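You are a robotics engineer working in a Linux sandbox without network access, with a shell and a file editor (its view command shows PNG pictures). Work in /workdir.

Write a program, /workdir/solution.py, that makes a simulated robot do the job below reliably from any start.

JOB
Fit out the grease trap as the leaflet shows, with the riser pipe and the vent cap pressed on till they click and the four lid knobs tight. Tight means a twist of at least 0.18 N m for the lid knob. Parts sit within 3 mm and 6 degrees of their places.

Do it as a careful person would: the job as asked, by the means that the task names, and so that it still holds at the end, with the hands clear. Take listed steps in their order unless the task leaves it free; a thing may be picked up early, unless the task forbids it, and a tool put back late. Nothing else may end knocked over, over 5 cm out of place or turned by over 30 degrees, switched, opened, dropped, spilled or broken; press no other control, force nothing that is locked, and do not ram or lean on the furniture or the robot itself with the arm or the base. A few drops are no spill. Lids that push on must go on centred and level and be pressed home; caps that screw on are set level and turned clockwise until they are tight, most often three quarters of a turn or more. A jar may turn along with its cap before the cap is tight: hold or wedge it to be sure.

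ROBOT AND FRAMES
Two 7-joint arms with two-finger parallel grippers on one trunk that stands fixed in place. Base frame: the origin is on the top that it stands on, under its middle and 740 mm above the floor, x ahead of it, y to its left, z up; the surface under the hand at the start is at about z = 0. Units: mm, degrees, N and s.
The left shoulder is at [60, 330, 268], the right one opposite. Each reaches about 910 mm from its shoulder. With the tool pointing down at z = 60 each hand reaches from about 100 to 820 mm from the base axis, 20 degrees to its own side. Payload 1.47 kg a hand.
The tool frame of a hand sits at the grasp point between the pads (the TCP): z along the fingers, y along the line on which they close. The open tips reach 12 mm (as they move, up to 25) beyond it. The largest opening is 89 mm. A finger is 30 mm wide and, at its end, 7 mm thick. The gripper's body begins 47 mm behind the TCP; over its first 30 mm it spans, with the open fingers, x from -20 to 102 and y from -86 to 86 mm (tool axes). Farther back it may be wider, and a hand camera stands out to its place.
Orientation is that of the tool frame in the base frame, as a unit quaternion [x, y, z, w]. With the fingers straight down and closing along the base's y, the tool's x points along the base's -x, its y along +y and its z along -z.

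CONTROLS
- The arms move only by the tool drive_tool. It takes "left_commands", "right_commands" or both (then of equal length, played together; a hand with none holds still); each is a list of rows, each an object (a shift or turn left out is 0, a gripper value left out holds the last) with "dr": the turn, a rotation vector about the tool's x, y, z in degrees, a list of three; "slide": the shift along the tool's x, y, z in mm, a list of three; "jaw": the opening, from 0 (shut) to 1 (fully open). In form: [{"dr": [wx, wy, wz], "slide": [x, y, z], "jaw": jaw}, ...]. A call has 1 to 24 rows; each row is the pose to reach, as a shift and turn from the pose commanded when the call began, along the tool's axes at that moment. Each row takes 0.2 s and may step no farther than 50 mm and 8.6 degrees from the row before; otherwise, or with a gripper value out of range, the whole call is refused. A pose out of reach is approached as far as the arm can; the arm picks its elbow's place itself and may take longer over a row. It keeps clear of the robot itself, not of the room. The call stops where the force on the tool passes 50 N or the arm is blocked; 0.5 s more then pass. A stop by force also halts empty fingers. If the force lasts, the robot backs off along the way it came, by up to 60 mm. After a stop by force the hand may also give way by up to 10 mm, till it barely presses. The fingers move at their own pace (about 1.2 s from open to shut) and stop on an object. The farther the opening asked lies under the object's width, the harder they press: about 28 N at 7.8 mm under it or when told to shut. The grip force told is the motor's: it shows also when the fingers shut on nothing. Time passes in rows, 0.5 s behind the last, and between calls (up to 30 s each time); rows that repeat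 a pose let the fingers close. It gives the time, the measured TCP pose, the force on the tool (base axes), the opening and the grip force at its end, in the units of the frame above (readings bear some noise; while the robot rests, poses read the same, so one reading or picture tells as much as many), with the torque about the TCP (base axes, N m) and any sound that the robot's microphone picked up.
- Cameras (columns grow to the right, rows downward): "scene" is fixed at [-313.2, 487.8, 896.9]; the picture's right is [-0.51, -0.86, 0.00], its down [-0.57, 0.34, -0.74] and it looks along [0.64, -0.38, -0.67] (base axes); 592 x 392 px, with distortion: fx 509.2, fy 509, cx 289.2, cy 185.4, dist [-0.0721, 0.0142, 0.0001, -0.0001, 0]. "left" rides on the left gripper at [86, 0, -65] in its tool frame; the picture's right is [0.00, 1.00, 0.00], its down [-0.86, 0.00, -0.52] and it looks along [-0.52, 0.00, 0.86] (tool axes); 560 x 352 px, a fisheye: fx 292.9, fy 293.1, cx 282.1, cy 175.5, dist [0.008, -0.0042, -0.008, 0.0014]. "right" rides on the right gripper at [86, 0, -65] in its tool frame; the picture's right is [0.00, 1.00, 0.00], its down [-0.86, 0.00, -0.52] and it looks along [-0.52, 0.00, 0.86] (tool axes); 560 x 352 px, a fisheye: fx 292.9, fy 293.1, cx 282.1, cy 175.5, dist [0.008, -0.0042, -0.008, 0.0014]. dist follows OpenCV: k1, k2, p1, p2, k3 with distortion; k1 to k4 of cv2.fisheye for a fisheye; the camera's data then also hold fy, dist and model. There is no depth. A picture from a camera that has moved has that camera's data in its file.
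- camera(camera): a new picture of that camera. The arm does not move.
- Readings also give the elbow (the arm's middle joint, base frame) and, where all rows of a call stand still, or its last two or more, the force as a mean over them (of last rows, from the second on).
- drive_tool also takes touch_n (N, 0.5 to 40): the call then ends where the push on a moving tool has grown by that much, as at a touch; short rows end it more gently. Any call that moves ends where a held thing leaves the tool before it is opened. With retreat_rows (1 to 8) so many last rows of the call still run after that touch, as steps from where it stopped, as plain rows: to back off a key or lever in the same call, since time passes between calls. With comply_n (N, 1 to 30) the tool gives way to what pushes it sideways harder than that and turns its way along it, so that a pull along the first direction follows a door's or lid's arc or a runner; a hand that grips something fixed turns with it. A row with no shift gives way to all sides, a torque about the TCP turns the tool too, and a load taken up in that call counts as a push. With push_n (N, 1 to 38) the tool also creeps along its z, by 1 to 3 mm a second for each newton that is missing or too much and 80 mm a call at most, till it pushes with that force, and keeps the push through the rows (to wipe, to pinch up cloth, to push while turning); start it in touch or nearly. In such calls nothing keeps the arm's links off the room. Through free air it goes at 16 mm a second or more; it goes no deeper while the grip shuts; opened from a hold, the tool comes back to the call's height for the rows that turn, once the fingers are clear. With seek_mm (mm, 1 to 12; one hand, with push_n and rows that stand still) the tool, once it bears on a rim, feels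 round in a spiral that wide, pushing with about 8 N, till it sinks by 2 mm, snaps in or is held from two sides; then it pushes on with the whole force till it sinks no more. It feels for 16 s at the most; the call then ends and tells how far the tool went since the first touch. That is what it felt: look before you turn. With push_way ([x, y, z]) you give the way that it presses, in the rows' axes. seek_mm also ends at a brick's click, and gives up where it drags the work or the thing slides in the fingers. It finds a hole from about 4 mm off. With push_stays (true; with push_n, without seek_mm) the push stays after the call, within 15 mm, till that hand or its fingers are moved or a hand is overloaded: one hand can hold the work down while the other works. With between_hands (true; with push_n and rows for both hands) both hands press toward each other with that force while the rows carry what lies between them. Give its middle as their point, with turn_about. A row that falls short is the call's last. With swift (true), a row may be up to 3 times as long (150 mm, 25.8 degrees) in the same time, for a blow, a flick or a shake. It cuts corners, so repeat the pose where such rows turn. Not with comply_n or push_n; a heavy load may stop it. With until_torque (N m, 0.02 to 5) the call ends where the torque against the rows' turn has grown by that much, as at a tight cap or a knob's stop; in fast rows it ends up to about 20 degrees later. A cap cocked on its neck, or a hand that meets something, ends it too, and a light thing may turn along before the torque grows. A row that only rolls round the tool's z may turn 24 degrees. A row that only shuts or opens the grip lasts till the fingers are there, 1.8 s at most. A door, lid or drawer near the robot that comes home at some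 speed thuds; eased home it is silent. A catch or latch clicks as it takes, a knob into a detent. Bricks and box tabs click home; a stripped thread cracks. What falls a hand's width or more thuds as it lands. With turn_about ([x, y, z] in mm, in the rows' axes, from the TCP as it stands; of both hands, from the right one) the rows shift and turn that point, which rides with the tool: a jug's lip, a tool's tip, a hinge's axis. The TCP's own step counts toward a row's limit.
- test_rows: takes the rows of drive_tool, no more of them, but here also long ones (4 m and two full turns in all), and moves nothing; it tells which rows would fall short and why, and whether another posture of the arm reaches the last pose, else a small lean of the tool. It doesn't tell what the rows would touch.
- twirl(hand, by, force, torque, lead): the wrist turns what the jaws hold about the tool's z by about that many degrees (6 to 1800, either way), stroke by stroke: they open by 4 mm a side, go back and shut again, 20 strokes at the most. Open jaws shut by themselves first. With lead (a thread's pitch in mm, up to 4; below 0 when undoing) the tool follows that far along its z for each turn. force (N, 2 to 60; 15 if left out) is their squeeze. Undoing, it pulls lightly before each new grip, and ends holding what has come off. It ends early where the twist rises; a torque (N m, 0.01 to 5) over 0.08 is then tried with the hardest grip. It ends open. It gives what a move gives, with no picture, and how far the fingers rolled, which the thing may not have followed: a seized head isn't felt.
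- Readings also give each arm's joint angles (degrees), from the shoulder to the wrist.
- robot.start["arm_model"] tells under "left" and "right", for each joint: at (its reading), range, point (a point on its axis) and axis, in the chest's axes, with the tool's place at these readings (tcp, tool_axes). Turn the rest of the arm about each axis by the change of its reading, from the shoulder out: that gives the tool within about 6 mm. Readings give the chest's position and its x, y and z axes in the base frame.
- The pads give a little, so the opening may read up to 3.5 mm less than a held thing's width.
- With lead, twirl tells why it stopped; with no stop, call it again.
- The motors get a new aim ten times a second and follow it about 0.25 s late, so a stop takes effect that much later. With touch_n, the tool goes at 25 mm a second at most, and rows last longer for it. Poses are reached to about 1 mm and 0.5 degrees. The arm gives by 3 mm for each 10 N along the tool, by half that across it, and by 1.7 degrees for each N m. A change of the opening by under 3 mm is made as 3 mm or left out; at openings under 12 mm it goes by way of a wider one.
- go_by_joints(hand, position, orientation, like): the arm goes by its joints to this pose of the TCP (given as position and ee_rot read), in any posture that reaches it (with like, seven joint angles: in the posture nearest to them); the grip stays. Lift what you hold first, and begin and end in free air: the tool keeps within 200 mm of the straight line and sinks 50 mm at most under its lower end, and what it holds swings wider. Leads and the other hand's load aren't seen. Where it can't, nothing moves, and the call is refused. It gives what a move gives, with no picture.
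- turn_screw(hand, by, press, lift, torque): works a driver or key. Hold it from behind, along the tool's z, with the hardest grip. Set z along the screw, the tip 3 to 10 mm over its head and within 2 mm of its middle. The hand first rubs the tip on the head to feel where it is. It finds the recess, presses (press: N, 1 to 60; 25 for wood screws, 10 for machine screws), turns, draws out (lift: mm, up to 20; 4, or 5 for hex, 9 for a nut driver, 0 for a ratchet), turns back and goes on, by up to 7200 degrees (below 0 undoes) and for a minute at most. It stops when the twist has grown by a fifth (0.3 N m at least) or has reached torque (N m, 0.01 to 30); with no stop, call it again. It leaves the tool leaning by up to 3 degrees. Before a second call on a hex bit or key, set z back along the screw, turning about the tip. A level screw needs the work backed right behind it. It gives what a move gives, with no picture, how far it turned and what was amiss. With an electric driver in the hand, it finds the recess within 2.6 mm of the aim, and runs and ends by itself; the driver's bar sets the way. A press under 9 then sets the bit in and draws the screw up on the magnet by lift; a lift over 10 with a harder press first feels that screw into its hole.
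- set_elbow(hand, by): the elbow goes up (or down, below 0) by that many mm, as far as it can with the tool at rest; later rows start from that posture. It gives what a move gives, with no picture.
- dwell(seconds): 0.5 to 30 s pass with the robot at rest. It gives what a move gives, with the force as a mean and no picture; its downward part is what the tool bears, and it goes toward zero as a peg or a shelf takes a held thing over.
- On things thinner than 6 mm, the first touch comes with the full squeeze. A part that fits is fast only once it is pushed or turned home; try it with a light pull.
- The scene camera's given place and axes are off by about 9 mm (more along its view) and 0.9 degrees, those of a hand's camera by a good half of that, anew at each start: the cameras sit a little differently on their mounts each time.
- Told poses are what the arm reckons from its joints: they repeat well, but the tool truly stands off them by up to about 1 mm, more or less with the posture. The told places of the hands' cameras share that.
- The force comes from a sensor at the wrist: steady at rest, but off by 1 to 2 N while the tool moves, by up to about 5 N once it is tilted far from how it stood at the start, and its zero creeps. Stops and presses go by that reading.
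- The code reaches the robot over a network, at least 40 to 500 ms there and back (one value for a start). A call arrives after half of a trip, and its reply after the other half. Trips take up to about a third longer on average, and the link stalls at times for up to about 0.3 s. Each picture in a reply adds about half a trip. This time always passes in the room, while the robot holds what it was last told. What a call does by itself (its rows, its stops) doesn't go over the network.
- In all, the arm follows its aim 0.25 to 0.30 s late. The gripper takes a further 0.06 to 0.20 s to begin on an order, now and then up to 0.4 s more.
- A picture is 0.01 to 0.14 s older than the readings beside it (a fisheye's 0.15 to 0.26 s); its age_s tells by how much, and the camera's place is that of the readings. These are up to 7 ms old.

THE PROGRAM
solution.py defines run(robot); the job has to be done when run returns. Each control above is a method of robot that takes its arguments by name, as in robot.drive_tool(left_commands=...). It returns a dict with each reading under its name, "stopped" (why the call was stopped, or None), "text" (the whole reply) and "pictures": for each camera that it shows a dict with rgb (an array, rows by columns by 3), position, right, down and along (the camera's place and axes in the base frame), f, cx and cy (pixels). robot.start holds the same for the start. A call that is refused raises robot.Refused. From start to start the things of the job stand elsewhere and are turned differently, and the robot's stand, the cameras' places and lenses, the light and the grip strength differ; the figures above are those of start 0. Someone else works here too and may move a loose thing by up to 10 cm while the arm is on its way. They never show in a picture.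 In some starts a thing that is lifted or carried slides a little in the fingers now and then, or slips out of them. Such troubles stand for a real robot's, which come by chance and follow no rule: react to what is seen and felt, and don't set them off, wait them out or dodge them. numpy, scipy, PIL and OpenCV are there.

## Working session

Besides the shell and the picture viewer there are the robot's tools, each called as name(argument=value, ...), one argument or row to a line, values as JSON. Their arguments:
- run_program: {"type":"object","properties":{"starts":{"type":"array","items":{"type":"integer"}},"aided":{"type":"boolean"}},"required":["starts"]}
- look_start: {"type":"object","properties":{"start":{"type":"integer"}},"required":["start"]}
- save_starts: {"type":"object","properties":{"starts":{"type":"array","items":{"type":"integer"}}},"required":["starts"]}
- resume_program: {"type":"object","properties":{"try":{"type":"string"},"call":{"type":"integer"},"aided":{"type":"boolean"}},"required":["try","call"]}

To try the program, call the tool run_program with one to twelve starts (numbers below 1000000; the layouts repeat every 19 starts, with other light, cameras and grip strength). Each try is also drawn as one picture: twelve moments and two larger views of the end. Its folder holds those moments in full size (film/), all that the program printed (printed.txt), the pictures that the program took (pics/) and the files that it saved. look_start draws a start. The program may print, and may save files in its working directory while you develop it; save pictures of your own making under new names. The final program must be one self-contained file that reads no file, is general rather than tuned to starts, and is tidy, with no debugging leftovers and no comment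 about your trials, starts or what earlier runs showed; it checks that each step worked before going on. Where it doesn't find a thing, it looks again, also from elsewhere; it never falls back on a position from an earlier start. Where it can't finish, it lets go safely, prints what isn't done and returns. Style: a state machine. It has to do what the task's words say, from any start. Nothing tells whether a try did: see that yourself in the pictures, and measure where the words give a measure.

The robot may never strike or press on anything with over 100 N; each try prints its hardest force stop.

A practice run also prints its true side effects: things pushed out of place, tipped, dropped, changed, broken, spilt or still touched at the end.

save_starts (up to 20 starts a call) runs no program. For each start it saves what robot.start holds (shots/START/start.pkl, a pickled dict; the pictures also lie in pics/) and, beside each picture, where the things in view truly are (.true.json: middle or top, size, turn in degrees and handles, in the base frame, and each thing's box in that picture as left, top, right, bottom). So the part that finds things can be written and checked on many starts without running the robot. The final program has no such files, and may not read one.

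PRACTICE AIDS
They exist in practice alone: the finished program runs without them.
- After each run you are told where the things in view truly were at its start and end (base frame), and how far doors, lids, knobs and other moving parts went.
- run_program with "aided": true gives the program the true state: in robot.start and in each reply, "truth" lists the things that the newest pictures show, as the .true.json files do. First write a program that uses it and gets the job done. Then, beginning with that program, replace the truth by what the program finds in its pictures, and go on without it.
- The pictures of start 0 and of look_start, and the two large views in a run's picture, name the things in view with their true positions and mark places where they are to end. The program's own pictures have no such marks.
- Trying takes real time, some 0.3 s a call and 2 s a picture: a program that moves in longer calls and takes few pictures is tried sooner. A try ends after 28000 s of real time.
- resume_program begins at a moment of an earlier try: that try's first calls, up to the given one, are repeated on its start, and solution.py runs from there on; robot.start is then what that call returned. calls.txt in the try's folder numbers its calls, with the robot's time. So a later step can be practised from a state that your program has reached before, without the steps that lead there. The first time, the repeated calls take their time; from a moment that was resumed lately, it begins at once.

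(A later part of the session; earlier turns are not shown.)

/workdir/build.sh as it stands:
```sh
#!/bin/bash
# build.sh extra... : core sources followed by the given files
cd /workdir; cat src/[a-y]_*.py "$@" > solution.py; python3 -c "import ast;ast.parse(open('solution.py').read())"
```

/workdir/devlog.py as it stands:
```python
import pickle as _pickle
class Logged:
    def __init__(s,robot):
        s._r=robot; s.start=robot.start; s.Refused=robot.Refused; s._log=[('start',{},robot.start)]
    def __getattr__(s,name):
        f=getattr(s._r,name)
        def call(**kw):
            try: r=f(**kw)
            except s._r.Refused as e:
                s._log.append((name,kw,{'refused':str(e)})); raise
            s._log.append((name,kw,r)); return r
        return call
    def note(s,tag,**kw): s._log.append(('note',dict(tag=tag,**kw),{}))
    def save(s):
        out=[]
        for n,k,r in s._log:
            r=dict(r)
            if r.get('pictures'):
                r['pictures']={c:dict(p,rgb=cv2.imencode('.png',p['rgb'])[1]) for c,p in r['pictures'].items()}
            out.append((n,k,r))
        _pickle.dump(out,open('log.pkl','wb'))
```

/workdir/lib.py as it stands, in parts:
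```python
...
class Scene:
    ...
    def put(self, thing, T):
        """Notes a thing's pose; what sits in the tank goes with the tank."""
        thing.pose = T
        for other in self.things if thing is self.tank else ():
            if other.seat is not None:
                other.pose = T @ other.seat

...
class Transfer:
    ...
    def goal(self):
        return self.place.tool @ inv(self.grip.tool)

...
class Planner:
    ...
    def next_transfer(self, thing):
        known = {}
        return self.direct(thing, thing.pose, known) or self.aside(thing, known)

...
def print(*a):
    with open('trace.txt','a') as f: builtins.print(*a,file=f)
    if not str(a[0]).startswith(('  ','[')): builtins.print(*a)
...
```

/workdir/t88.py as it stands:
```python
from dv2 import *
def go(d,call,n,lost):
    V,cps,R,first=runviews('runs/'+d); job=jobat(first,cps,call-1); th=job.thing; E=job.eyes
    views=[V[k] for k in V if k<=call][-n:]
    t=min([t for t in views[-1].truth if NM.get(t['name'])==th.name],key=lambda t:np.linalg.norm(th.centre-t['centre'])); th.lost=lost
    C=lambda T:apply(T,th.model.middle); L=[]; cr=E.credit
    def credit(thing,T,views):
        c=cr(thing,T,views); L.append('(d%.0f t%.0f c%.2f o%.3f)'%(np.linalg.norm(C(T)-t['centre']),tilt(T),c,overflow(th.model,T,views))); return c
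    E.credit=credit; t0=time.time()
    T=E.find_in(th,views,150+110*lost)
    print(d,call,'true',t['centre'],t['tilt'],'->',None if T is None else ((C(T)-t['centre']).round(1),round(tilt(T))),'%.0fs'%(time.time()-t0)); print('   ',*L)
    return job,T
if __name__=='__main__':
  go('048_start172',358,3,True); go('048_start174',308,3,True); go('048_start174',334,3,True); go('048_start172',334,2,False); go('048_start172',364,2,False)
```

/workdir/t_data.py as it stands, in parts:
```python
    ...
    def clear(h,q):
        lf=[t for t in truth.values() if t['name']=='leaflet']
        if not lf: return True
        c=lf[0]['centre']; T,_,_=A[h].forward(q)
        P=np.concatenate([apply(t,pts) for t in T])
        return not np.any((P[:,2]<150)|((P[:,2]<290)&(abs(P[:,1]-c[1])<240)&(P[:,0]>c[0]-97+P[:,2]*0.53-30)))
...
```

```bash
cd /workdir; cat src/j_plan.py
```

```text
# ---------------------------------------------------------------------------
# Planning: grips, vantage points and routes that keep clear
# ---------------------------------------------------------------------------

CRUISE = (185.0, 160.0, 142.0)      # heights at which the hand's or its load's lowest point travels
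LINK_RADIUS = 56.0
LEAST_GAP, ROUTE_GAP = 2.5, 22.0
MOST_STRAIN = 6.5
PICK_MARGINS, PLACE_MARGINS = (19, 9), (11, 7)      # how much wider than a part the fingers open, the best choice first
# The room that the robot keeps free around its own stand.
KEPT_FREE = [cylinder(radius, z, x, y) for y in (-330, 330) for radius, z, x in (
    (64, (30, 230), 60), (62, (90, 165), 68), (67, (33, 95), 76), (59, (24, 33), 76), (53, (15, 24), 76))]
KEPT_FREE += [cylinder(63, (0, 100)), box((-115, 90), 45, (65, 125))]


@lru_cache(maxsize=None)
def gripper_skin(opening, step):
    return skin(fingers(opening) + PALM, step)


def hand_skin(opening, step, load=None):
    """Points on the gripper and on its load, a pair of a model and its pose in the tool's frame."""
    points = gripper_skin(round(opening), step)
    return points if load is None else np.vstack([points, apply(load[1], load[0].skin)])


def lowest(tool, points):
    return (points @ tool[2, :3]).min() + tool[2, 3]


def from_stand(point):
    return np.hypot(point[0] - 60, abs(point[1]) - 330)


def is_cramped(tool):
    return from_stand(tool[:3, 3]) < 130


def backed(tool):
    """Where the fingers come straight down to; askew or by a stand, they go on from there along their length."""
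    return tool @ shift(z=-28 * (abs(tool[2, 1]) > 0.07 or is_cramped(tool)))


def forearm(joint_points):
    """Points along the arm from the elbow to the flange."""
    elbow, wrist, flange = (joint_points[..., k, :] for k in (3, 4, 6))
    return np.concatenate([np.linspace(elbow, wrist, 7), np.linspace(wrist, flange, 4)])


@dataclass
class Reach:
    """A tool pose near the work, with the pose straight above it at which the hand arrives."""
    tool: np.ndarray
    above: np.ndarray
    posture: np.ndarray
    opening: float
    cost: float


@dataclass
class Transfer:
    thing: Thing
    hand: "Hand"
    grip: Grip
    pick: Reach
    place: Reach
    seat: np.ndarray = None         # None where the part is only set down, to be taken anew
    release: float = 0.0

    @property
    def goal(self):
        return self.place.tool @ inv(self.grip.tool)

    @property
    def cost(self):
        return self.grip.cost + self.pick.cost + self.place.cost + 0.5 * self.hand.parked


class Planner:
    def __init__(self, scene, hands):
        self.scene, self.hands = scene, hands
        self.refused = []           # pairs of a hand and a pose that it would not go to
        self.strokes = []           # pairs of a part's place and the way in which it was dragged from there

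    def obstacles(self, hand, without=(), idle_parked=True):
        other, = (other for other in self.hands if other is not hand)
        q = REST if idle_parked else other.joints
        tool, points, _ = (values[0] for values in other.arm.forward(q))
        links = [rod(points[a], points[b], LINK_RADIUS + 12) for a, b in ((0, 3), (3, 4))]
        links += [rod(points[4], apply(tool, (0, 0, 25)), 110), cylinder(LINK_RADIUS + 12, (170, 420), *points[0, :2])]
        return self.scene.obstacles(without) + KEPT_FREE + links

    def was_refused(self, hand, T):
        near = [other for who, other in self.refused if who is hand and np.linalg.norm(T[:3, 3] - other[:3, 3]) < 50]
        return len(near) > 2 or any(np.linalg.norm(rotvec(inv(T) @ other)) < 35 for other in near)

    def posture(self, hand, q, poses, obstacles):
        """The posture in which the arm ends when it goes from q through the poses, and the strain on the way."""
        path = [q]
        for T in poses:
            (q,), (reached,) = hand.arm.solve(T, q)
            if not reached or not hand.arm.allowed(q):
                return None, np.inf
            path.append(q)
        links = forearm(hand.arm.forward(np.array(path))[1])
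        if min(clearance(links, obstacles, 99), links[..., 2].min()) < LINK_RADIUS + 8:
            return None, np.inf
        return q, max(hand.arm.strain(step) for step in path)

    def gap(self, tool, openings, obstacles):
        """The gripper's least distance from the obstacles on its way straight down to tool."""
        points = apply(tool, np.vstack([hand_skin(opening, 8) for opening in openings]))
        is_tip = (points - tool[:3, 3]) @ tool[:3, 2] > -20
        tips, body = (min(part[:, 2].min(), clearance(part, self.scene.boards, 30)) for part in (points[is_tip], points[~is_tip]))
        gap = min(clearance(points, obstacles, 20), 3 * tips - 1.5, body - 4)
        if gap > 0:
            coarse = apply(tool, hand_skin(openings[0], 16))
            back = (backed(tool) - tool)[:3, 3]
            ways = [back + z * UP for z in (0, 25, 55, 95, 140)]
            if back.any() and not is_cramped(tool):
                ways += [z * UP for z in (25, 55, 95, 140)]
            gap = clearance(np.array([coarse + way for way in ways]), obstacles, gap)
        return gap

    def best_reach(self, hand, tools, openings, obstacles, load=None):
        """The easiest of the tool poses to come straight down to, or None.

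        openings lists the choices, the best first, as pairs of the opening on the way and the one that holds."""
        options = []
        for tool in tools:
            wrist = apply(tool, (0, 0, -246)) - hand.arm.shoulder
            if np.linalg.norm(wrist) > 730:
                continue
            for rank, choice in enumerate(openings):
                gap = self.gap(tool, choice, obstacles)
                if gap > LEAST_GAP:
                    twisted = abs(wrap(bearing(tool) - heading(wrist)))
                    crowded = ramp(from_stand(apply(tool, NOMINAL_MOUNT[:3, 3])), 220, 140)
                    options.append((2 * rank + 14 / gap + 8 * abs(tool[2, 1]) + 3 * crowded, twisted / 200, tool, choice))
                    break
        found = []
        for cost, twisted, tool, choice in sorted(options, key=lambda option: option[0] + option[1]):
            if len(found) > 5 or any(reach.cost < cost + twisted + 0.3 for reach in found):
                break
            foot = backed(tool) if is_cramped(tool) else tool
            bottom = lowest(foot, hand_skin(choice[1], 16, load))
            heights = [raised(foot, max(cruise - bottom, 45)) for cruise in CRUISE]
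            for low in hand.arm.postures(tool)[:3]:
                for level, above in enumerate(heights):
                    posture, strain = self.posture(hand, low, [above], obstacles)
                    if strain < MOST_STRAIN and not self.was_refused(hand, above):
                        found.append(Reach(tool, above, posture, choice[0], cost + twisted + strain + level))
                        break
        return min(found, key=lambda reach: reach.cost, default=None)

    def hold(self, hand, thing, grip, poses, margins):
        """The best reach that holds the thing by grip at one of the poses, or None."""
        return self.best_reach(hand, holding(thing, grip, poses), [grip.openings(margin) for margin in margins],
                               self.obstacles(hand, [thing]), (thing.model, inv(grip.tool)))

    def transfer(self, thing, start, goals, known, leans=(-180, 180)):
        """The easiest way for one hand to bring the thing from start to one of the goals, or None.

        known keeps the reaches that have been worked out in the scene as it is."""
        def hold(hand, grip, poses, margins):
            key = hand, grip, margins, np.array(poses).tobytes()
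            if key not in known:
                known[key] = self.hold(hand, thing, grip, poses, margins)
            return known[key]

        best = None
        for grip in sorted(thing.part.grips, key=lambda grip: grip.cost):
            if best and best.cost < grip.cost + 2.5:
                break
            from_above = any(abs(wrap(tilt(goal) + sign * grip.lean)) <= 95 for goal in goals for sign in (-1, 1))
            if not from_above or not leans[0] <= grip.lean <= leans[1]:
                continue
            for hand in self.hands:
                ends = [([start], PICK_MARGINS), (goals, PLACE_MARGINS)]
                if all(hold(hand, grip, *end) for end in (ends if start is thing.pose else ends[::-1])):
                    option = Transfer(thing, hand, grip, *(hold(hand, grip, *end) for end in ends))
                    best = option if best is None or option.cost < best.cost else best
        return best

    def to_seat(self, thing, plan_for):
        """The first transfer that plan_for gives for the thing's free seats, with the seat noted, or None."""
        tank, seats = self.scene.tank.pose, self.scene.free_seats(thing)
        for release in thing.part.releases:
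            plan = plan_for([tank @ raised(seat, thing.part.slack / 2 + release) for seat in seats])
            if plan:
                seat = min(seats, key=lambda seat: np.linalg.norm((tank @ seat - plan.goal)[:3, 3]))
                return replace(plan, seat=seat, release=release)
        return None

    def onward(self, plan, to_seat):
        """The plan made anew for the load as it now sits in the fingers: to a seat, a free spot, or back."""
        hand, thing = plan.hand, plan.thing
        grip = replace(plan.grip, tool=inv(hand.load_pose))

        def plan_for(goals):
            place = self.hold(hand, thing, grip, goals, PLACE_MARGINS)
            return place and Transfer(thing, hand, grip, plan.pick, place)

        return (to_seat and self.to_seat(thing, plan_for)
                or plan_for([pose(spot) @ rest for spot in self.scene.free_spots(thing, 6) for rest in thing.part.rests[0]])
                or plan_for([plan.pick.tool @ inv(plan.grip.tool)]))

    def direct(self, thing, start, known):
        return self.to_seat(thing, lambda seats: self.transfer(thing, start, seats, known, thing.part.leans))

    def aside(self, thing, known, away_from=None):
        """A transfer to a free spot from which the thing can go on, or None."""
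        rests = thing.part.rests
        spots = [pose(spot) for spot in self.scene.free_spots(thing)
                 if away_from is None or np.linalg.norm(spot - away_from.centre) > thing.model.radius + 200]
        for rank, attitudes in enumerate(rests):
            better = [T for group in rests[:rank] for T in group] if tilt(attitudes[0]) > 135 else rests[0][:min(rank, 1)]
            plans = []
            for spot, attitude in itertools.product(spots, attitudes):
                goal = spot @ attitude
                plan = self.transfer(thing, thing.pose, [goal], known)
                if plan and (away_from or self.direct(thing, goal, known)
                             or any(self.transfer(thing, goal, [spot @ T], known) for T in better)):
                    plans.append(plan)
                if len(plans) == 3:
                    break
            if plans:
                return min(plans, key=lambda plan: plan.cost + np.linalg.norm(plan.goal[:3, 3] - thing.centre) / 80)
        return None

    def next_transfer(self, thing):
        known = {}
        return self.direct(thing, thing.pose, known) or self.aside(thing, known)

    def in_the_way(self, thing, plan_for):
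        """A loose part that has to go before plan_for finds a plan for the thing, or None."""
        poses = {other: other.pose for other in sorted(self.scene.neighbours(thing), key=lambda other: other.name in SLOT_X)}
        try:
            for other in poses:
                other.pose = None
                if plan_for(thing):
                    return other
            return None
        finally:
            for other, T in poses.items():
                other.pose = T

    def way_out(self, hand):
        """The least shift that brings the load and the fingers out from under whatever overhangs them."""
        if is_cramped(hand.aim):
            return (backed(hand.aim) - hand.aim)[:3, 3]
        load, solids = apply(hand.aim @ hand.load_pose, hand.load.model.skin), self.scene.solids([hand.load])
        points = apply(hand.aim, hand.skin(12)) + 10 * UP
        for way in np.vstack([np.zeros(3)] + [ring(radius, 0, count=16)[:, :3] for radius in (20, 40, 70)]):
            if not any(solid.hides(load + way + 30 * UP, load[0] + 1e5 * UP, 3 if way.any() else -1.5).any() for solid in solids):
                if not way.any() or clearance(np.array([points + way / 2, points + way]), solids) > 0:
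                    return way
        return np.zeros(3)

    def slides(self, thing):
        """Shifts that would bring a fallen thing more into the open, the best first: pairs of a slid and a rolled share."""
        solids = self.scene.obstacles([thing, *self.scene.named("knob"), *self.scene.named("cap")])
        body, handle = apply(thing.pose, thing.model.skin), apply(thing.pose, thing.model.paint)
        least = min(clearance(body, solids + self.scene.boards), 0) - 1
        tried = [way for place, way in self.strokes if np.linalg.norm(place - thing.centre) < 5]

        def worth(way):
            above = np.array([handle + way + z * UP for z in (20, 60, 100)])
            gaps = [clearance(above, [solid], 150) for solid in solids + KEPT_FREE] + [self.scene.inland(handle + way).min()]
            grippable = any(self.gap(tool, grip.openings(PICK_MARGINS[-1]), solids) > LEAST_GAP + 0.7
                            for grip in thing.part.grips for tool in holding(thing, grip, [pose(way) @ thing.pose]))
            return grippable - np.sum(np.exp(-np.array(gaps) / 30))

        def is_open(way):
            stays_up = thing.centre[2] < RIM or box(120, 82, 999).moved(self.scene.tank.pose).distance(thing.centre + way) < 0
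            return (stays_up and all(angle_between(way, other) > 40 for other in tried)
                    and clearance(np.array([body + way / 2, body + way]), solids + self.scene.boards) > least)

        if is_rolling(thing):
            along, across = unit(thing.pose[:3, 2] * (1, 1, 0)), unit(np.cross(UP, thing.pose[:3, 2]))
            moves = [(slid * along, rolled * across) for slid in (0, -20, 20, -45, 45) for rolled in (0, -12, 12)][1:]
        else:
            moves = [(slid, np.zeros(3)) for length in (45, 22, 9) for slid in ring(length, 0, count=16)[:, :3]]
        moves = [(worth(slid + rolled), slid, rolled) for slid, rolled in moves if is_open(slid + rolled)]
        present = worth(np.zeros(3))
        return [move[1:] for move in sorted(moves, key=lambda move: -move[0]) if move[0] > present + 0.06]

    def nudge(self, thing):
        """A hand, a reach that sets its shut fingers on the thing, and a stroke that draws it into the open; or None."""
        middle, sides = thing.model.middle, (0,) if thing.part.symmetry == ROUND else (0, -40, 40)
        points = apply(thing.pose, [middle + (0, y, z * middle[2]) for z in (0, -0.6, 0.6) for y in sides])
        points[:, 2] = apply(thing.pose, thing.model.skin)[:, 2].max() + 1
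        stances = (((0, -25, 25), (0,)), ((0, -25, 25), (-25, 25)), ((-45, -60, 45), (0, -30, 30)))
        for (leans, rolls), (slid, rolled) in itertools.product(stances, self.slides(thing)[:6]):
            stroke = slid + 2 * rolled      # a part rolls half as far as the fingers go
            tools = [tool_pose(point - rolled / 2, yaw, lean) @ turn(x=roll)
                     @ shift(-13 * np.sign(lean), -6 * np.sign(roll), -tip_depth(0))
                     for point, yaw, lean, roll in itertools.product(points, range(0, 360, 30), leans, rolls)]
            solids = self.scene.obstacles([thing])
            tools = [tool for tool in tools if all(self.gap(T, (0,), solids) > LEAST_GAP for T in (tool, pose(stroke) @ tool))]
            for hand in self.hands:
                obstacles = self.obstacles(hand, [thing])
                reach = self.best_reach(hand, tools, [(0, 0)], obstacles + moved(obstacles, pose(-stroke)))
                if reach:
                    return hand, reach, stroke
        return None

    def from_above(self, thing, point, openings):
        """A hand and a reach that bring the finger tips straight down on a point of a seated thing."""
        tip = apply(thing.pose, point) + tip_depth(openings[1]) * UP
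        tools = [tool_pose(tip, bearing(self.scene.tank.pose) + yaw) for yaw in range(0, 360, 15)]
        options = [(hand, self.best_reach(hand, tools, [openings], self.obstacles(hand, [thing]))) for hand in self.hands]
        return min((option for option in options if option[1]), default=(None, None),
                   key=lambda option: option[1].cost + 1.5 * option[0].parked)

    def vantages(self, thing, hands, count, farther=0.0):
        """One of the hands, and poses for it with their postures, that show the thing well from several sides."""
        others, choices = self.scene.solids([thing]), []
        for hand in hands:
            points, obstacles = hand.skin(16), self.obstacles(hand)
            options = []
            for yaw, pitch in itertools.product(range(0, 360, 30), (0, 18, -18)):
                tool = tool_pose((0, 0, 0), yaw, pitch)
                eye = tool @ hand.camera.mount
                way = eye[:3, :3] @ unit((0, -0.12, 1))
                needed = (CRUISE[-1] + 8 - lowest(tool, points) + eye[2, 3] - thing.centre[2]) / -way[2]
                tool[:3, 3] = thing.centre - way * (max(needed, 130 + 1.1 * thing.model.radius) + farther) - eye[:3, 3]
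                if np.linalg.norm(apply(tool, (0, 0, -246)) - hand.arm.shoulder) < 720 and not self.was_refused(hand, tool):
                    view = View(hand.camera, None, tool, hand.opening)
                    worth = view_worth(thing.model, thing.pose, view, others)
                    options.append((worth * (1 if pitch == 0 else 0.8), tool, view.eye[:3, 3]))
            chosen = []
            for worth, tool, eye in sorted(options, key=lambda option: -option[0]):
                if worth == 0 or len(chosen) == count:
                    break
                if all(angle_between(eye - thing.centre, other[3] - thing.centre) > 33 for other in chosen):
                    if clearance(apply(tool, points), obstacles, 30) > 25:
                        chosen += [(worth, tool, q, eye) for q in hand.arm.postures(tool)[:1]
                                   if self.posture(hand, q, [], obstacles)[1] < 2.5]
            choices.append((sum(option[0] for option in chosen) * (0.8 if hand.parked else 1), hand, chosen))
        _, hand, chosen = max(choices, key=lambda choice: choice[0])
        return hand, [option[1:3] for option in chosen]

    def has_room(self, hand, way):
        """Whether the hand and its load can go straight along way."""
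        points, obstacles = apply(hand.aim, hand.skin(16)), self.obstacles(hand, [hand.load], idle_parked=False)
        swept = points + np.linspace(0, 1, 9)[:, None, None] * way
        return clearance(swept, obstacles) > np.clip(clearance(points, obstacles) - 4, 5, ROUTE_GAP)

    def routes(self, hand, goal):
        """Lists of postures that lead to the posture goal with the arm, the hand and its load clear."""
        obstacles = self.obstacles(hand, [hand.load], idle_parked=False)
        points, start = hand.skin(24), hand.joints

        def room(postures, solids):
            tools, joints, _ = hand.arm.forward(postures)
            least = clearance(forearm(joints), solids, LINK_RADIUS + 30) - LINK_RADIUS
            for tool in tools:
                least = clearance(apply(tool, points), solids, least)
            return least

        def level(postures):
            return min(lowest(tool, points) for tool in hand.arm.forward(postures)[0])

        def is_free(postures):
            return bool(level(postures) > floor and room(postures, far) > ROUTE_GAP and room(postures, near) > tight)

        def is_clear(a, b):
            path = np.linspace(a, b, int(np.abs(b - a).max() / 3) + 2)
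            return is_free(path[::5]) and is_free(path)

        # Only what the two ends already lie close to may be passed more closely.
        near, far = [], []
        for solid in obstacles:
            (near if room([start, goal], [solid]) < ROUTE_GAP + 4 else far).append(solid)
        tight = min(ROUTE_GAP, room([start, goal], near) - 4)
        floor = min(CRUISE[-1] - 8, level([start, goal]) - 4)
        if is_clear(start, goal):
            yield [goal]
        vias = hand.arm.waypoints(start, goal)
        height = hand.arm.forward(vias)[0][:, 2, 3] * bool(hand.load)
        onward, outward = [], []
        for via in vias[np.argsort(np.abs(vias - start).sum(axis=1) + np.abs(vias - goal).sum(axis=1) + height)]:
            if is_free([via]):
                reached, leads_on = is_clear(start, via), is_clear(via, goal)
                if reached and leads_on:
                    yield [via, goal]
                outward += [via] * reached
                onward += [via] * leads_on
        back = [hand.trail[:count] for count in range(1, len(hand.trail) + 1)]
        beginnings = [[via] for via in outward[:20]] + [way for way in back if all(map(is_clear, [start, *way], way))]
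        for beginning, via in itertools.product(beginnings, onward[:20]):
            if is_clear(beginning[-1], via):
                yield [*beginning, via, goal]


def is_rolling(thing):
    return thing.part.symmetry == ROUND and abs(thing.pose[2, 2]) < 0.3


def holding(thing, grip, poses):
    """The tool poses from above that hold the thing by grip at one of the poses."""
    count = thing.part.symmetry
    tools = [levelled(thing, T) @ turn(z=360 * k / count) @ grip.tool for T in poses for k in range(count)]
    return [tool for tool in tools if tool[2, 2] <= 0.1 and (abs(tool[2, 1]) < 0.3 or count != ROUND)]


def levelled(thing, T):
    """A round thing's pose, rolled about its axis so that its y is level."""
    if thing.part.symmetry != ROUND or abs(T[2, 2]) > 0.999:
        return T
    y = unit(np.cross(UP, T[:3, 2]))
    return pose(T[:3, 3], np.column_stack([np.cross(y, T[:3, 2]), y, T[:3, 2]]))
```

```bash
cd /workdir; cat sim7.py; cat > t89.py <<'E'
from t88 import *
for a in (('048_start172',358,3,True),('048_start174',308,3,True)):
    job,T=go(*a); job.scene.put(job.thing,T); job.thing.lost=False; job.planner.refused.clear(); t0=time.time()
    tr=job.planner.next_transfer(job.thing); print(tr and (tr.hand.name,tr.grip.width,tr.seat is not None,tr.goal[:3,3]),time.time()-t0)
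E
python3 t89.py | grep -v "^   "
```

```text
from sim1 import *
from dv2 import jobat
def last_plan(d,name,which=-1):
    d='runs/'+d; first=pickle.load(open(d+'/first.pkl','rb')); cps={k:pickle.loads(v) for k,v in pickle.load(open(d+'/cps.pkl','rb')).items()}
    ks=[k for k,c in sorted(cps.items()) if c['thing'] is not None and c['things'][c['thing']]['model']==name and c['state'] in('PLAN','PICK','DRAG','RECOVER','LOCATE','FINISH') and not c['things'][c['thing']]['lost'] and c['job']['setbacks']>=2]
    job=jobat(first,cps,ks[which]); job.planner.refused.clear()
    for h in job.hands: h.joints=REST; h.parked=True; h.load=None
    return job
if __name__=='__main__':
  for a in sys.argv[1:]:
    d,name,w=a.split(':'); job=last_plan(d,name.replace('_',' '),int(w)); th=job.thing; t=time.time()
    print(a,th.centre.round(),'t%d'%tilt(th.pose),apply(inv(job.scene.tank.pose),th.centre).round(),' | '.join(play(job.scene,job.hands,job.planner,th,9)),'%.0fs'%(time.time()-t))
048_start172 358 true [334.0, 311.0, 139.0] 45 -> (array([ 0.1, -0.3, -1.5]), 43) 7s
('left', 12, True, array([335.56, 325.79,  12.55])) 0.7359740734100342
048_start174 308 true [332.0, -89.0, 139.0] 45 -> (array([ 0.4,  0. , -2.4]), 43) 12s
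('right', 12, True, array([334.71, -74.35,  12.55])) 0.6743879318237305
```

```bash
cd /workdir; cp -r src src_bak_0415; echo "dict()" > cfg.txt; ./build.sh devlog.py devrun.py; cat devrun.py | head -80; df -h /workdir | tail -1
```

```text
import os, time, traceback, builtins
def print(*a):
    with open('trace.txt','a') as f: builtins.print(*a,file=f)
    if not str(a[0]).startswith(('  ','[')): builtins.print(*a)
_G = {}
NM = {'grease trap tank':'tank','inlet baffle':'inlet baffle','outlet baffle':'outlet baffle','strainer basket':'basket','trap lid':'lid','riser pipe':'riser','lid knob':'knob','vent cap':'cap','leaflet':'leaflet'}
def _last(key):
    for n,k,r in reversed(_G['robot']._log):
        if r.get(key) is not None: return r[key]
def trace(tag, who, info='', T=None):
    rb=_G.get('robot')
    if rb is None: return
    calls=_G.get('base',0)+sum(1 for n,k,r in rb._log if n not in('start','note'))
    if tag=='state':
        print('[%d t%.0f cpu%.0f] %s %s'%(calls,_last('time_s'),time.process_time(),who.state.name,who.thing.name if who.thing else ''))
        if _G.get('save',True):
            hs=[who]+who.hands
            for h in hs: h.robot=None
            _G.setdefault('cps',{})[calls]=_pickle.dumps(_plain(who))
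            for h in hs: h.robot=rb
        if who.state.name==_G.get('stop'): who.state=State.FINISH
        return
    if tag=='plan':
        p=who; print('   plan',p.thing.name,p.hand.name,'lean',p.grip.lean,'w',p.grip.width,'cost %.1f (%.1f %.1f)'%(p.cost,p.pick.cost,p.place.cost),'op',p.pick.opening,p.place.opening,'seat+%d'%p.release if p.seat is not None else 'spot',p.goal[:3,3].round(),'tilt %d'%tilt(p.goal)); return
    extra=''
    if tag in('twirl','twist'):
        yaw=lambda:[(t['yaw'],t['centre'][2]) for t in (_last('truth') or []) if 'knob' in t['name'] and np.linalg.norm(who.tool[:2,3]-t['centre'][:2])<15]
        extra=str(yaw())
        if tag=='twist':
            if not _G.get('probe'): return
            who.open_to(0); ms=[]
            for k in range(8):
                who.drive([{'dr':[0,0,0.75]},{'dr':[0,0,1.5]}]); ms.append(round(who.moment[2],2))
            extra+=' %s mean %.2f then %s'%(ms,np.mean(ms[2:]),yaw())
    if T is not None:
        name=who.name.replace('closed ',''); C=apply(T,MODELS[name].middle); extra='at %s t%.1f'%(C.round(1),tilt(T))
        tr=[t for t in (_last('truth') or []) if NM.get(t['name'])==name]
        if tr:
            t=min(tr,key=lambda t:np.linalg.norm(C-t['centre'])); extra+=' err %s true t%s'%((C-t['centre']).round(1),t['tilt'])
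            if name not in ROUND_PARTS: extra+=' dyaw %.1f'%wrap(bearing(T)-t['yaw'],180 if name not in('tank','lid') else 360)
    print('   %d'%calls,tag,who.name,str(info).replace('np.float64',''),extra)
def _plain(job):
    sc=job.scene; idx=lambda t: None if t not in sc.things else sc.things.index(t)
    tr=job.transfer
    return dict(things=[dict(vars(t),model=t.name) for t in sc.things],scene={k:v for k,v in vars(sc).items() if k in('table','bare')},
        solids={k:[(s.frame,s.half,s.round) for s in getattr(sc,k)] for k in('boards','racks','clutter')},
        hands=[dict({k:v for k,v in vars(h).items() if k not in('robot','arm','camera','load')},load=idx(h.load),mount=h.camera.mount,gains=h.camera.gains) for h in job.hands],
        job={k:v for k,v in vars(job).items() if isinstance(v,(int,float,str,bool))},state=job.state.name,thing=idx(job.thing),surveys=job.eyes.surveys,
        transfer=tr and dict(thing=idx(tr.thing),hand=job.hands.index(tr.hand),grip=vars(tr.grip),pick=vars(tr.pick),place=vars(tr.place),seat=tr.seat,release=tr.release))
def _restore(job,d):
    sc=job.scene; th=lambda i: None if i is None else sc.things[i]
    sc.things=sc.things[:len(d['things'])]
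    for t,v in zip(sc.things,d['things']): vars(t).update({k:x for k,x in v.items() if k!='clicked'},model=MODELS[v['model']])
    vars(sc).update(d['scene']); vars(sc).update({k:[Solid(*s) for s in v] for k,v in d['solids'].items()})
    for h,v in zip(job.hands,d['hands']):
        v=dict(v); h.camera.mount,h.camera.gains=v.pop('mount'),v.pop('gains'); vars(h).update(v,load=th(v['load']))
    vars(job).update(d['job']); job.state=State[d['state']]; job.thing=th(d['thing']); job.eyes.surveys=d['surveys']; t=d['transfer']
    job.transfer=t and Transfer(th(t.get('thing',d['thing'])),job.hands[t['hand']],Grip(**t['grip']),Reach(**t['pick']),Reach(**t['place']),t['seat'],t.get('release',0))
def run(robot):
    np.set_printoptions(suppress=True,precision=2,linewidth=170)
    rb=_G['robot']=Logged(robot); cfg=eval(open('/workdir/cfg.txt').read()); _G.update(cfg)
    if cfg.get('resumes'): cfg['resume']=min(cfg['resumes'],key=lambda r:np.abs(np.array(r[2])-[robot.start['time_s'],*robot.start['right_position'],*robot.start['left_position']]).sum())[:2]
    try:
        if cfg.get('resume'):
            d,call=cfg['resume']; _G['base']=call; first=_pickle.load(open(f'/workdir/runs/{d}/first.pkl','rb')); rb.start=first
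            open('base.txt','w').write(str(call))
            _G['cps']={k:v for k,v in _pickle.load(open(f'/workdir/runs/{d}/cps.pkl','rb')).items() if k<=call}
        _pickle.dump(rb.start,open('first.pkl','wb'))
        job=Job(rb)
        if cfg.get('resume'): _restore(job,_pickle.loads(_G['cps'][call]))
        if cfg.get('hook'): exec(open('/workdir/'+cfg['hook']).read(),dict(globals(),job=job,rb=rb))
        else: job.run()
    except Exception: traceback.print_exc(); print(traceback.format_exc())
    finally:
        rb.save(); _pickle.dump(_G.get('cps',{}),open('cps.pkl','wb'))
/dev/vda        252G   12G   70G  14% /
```

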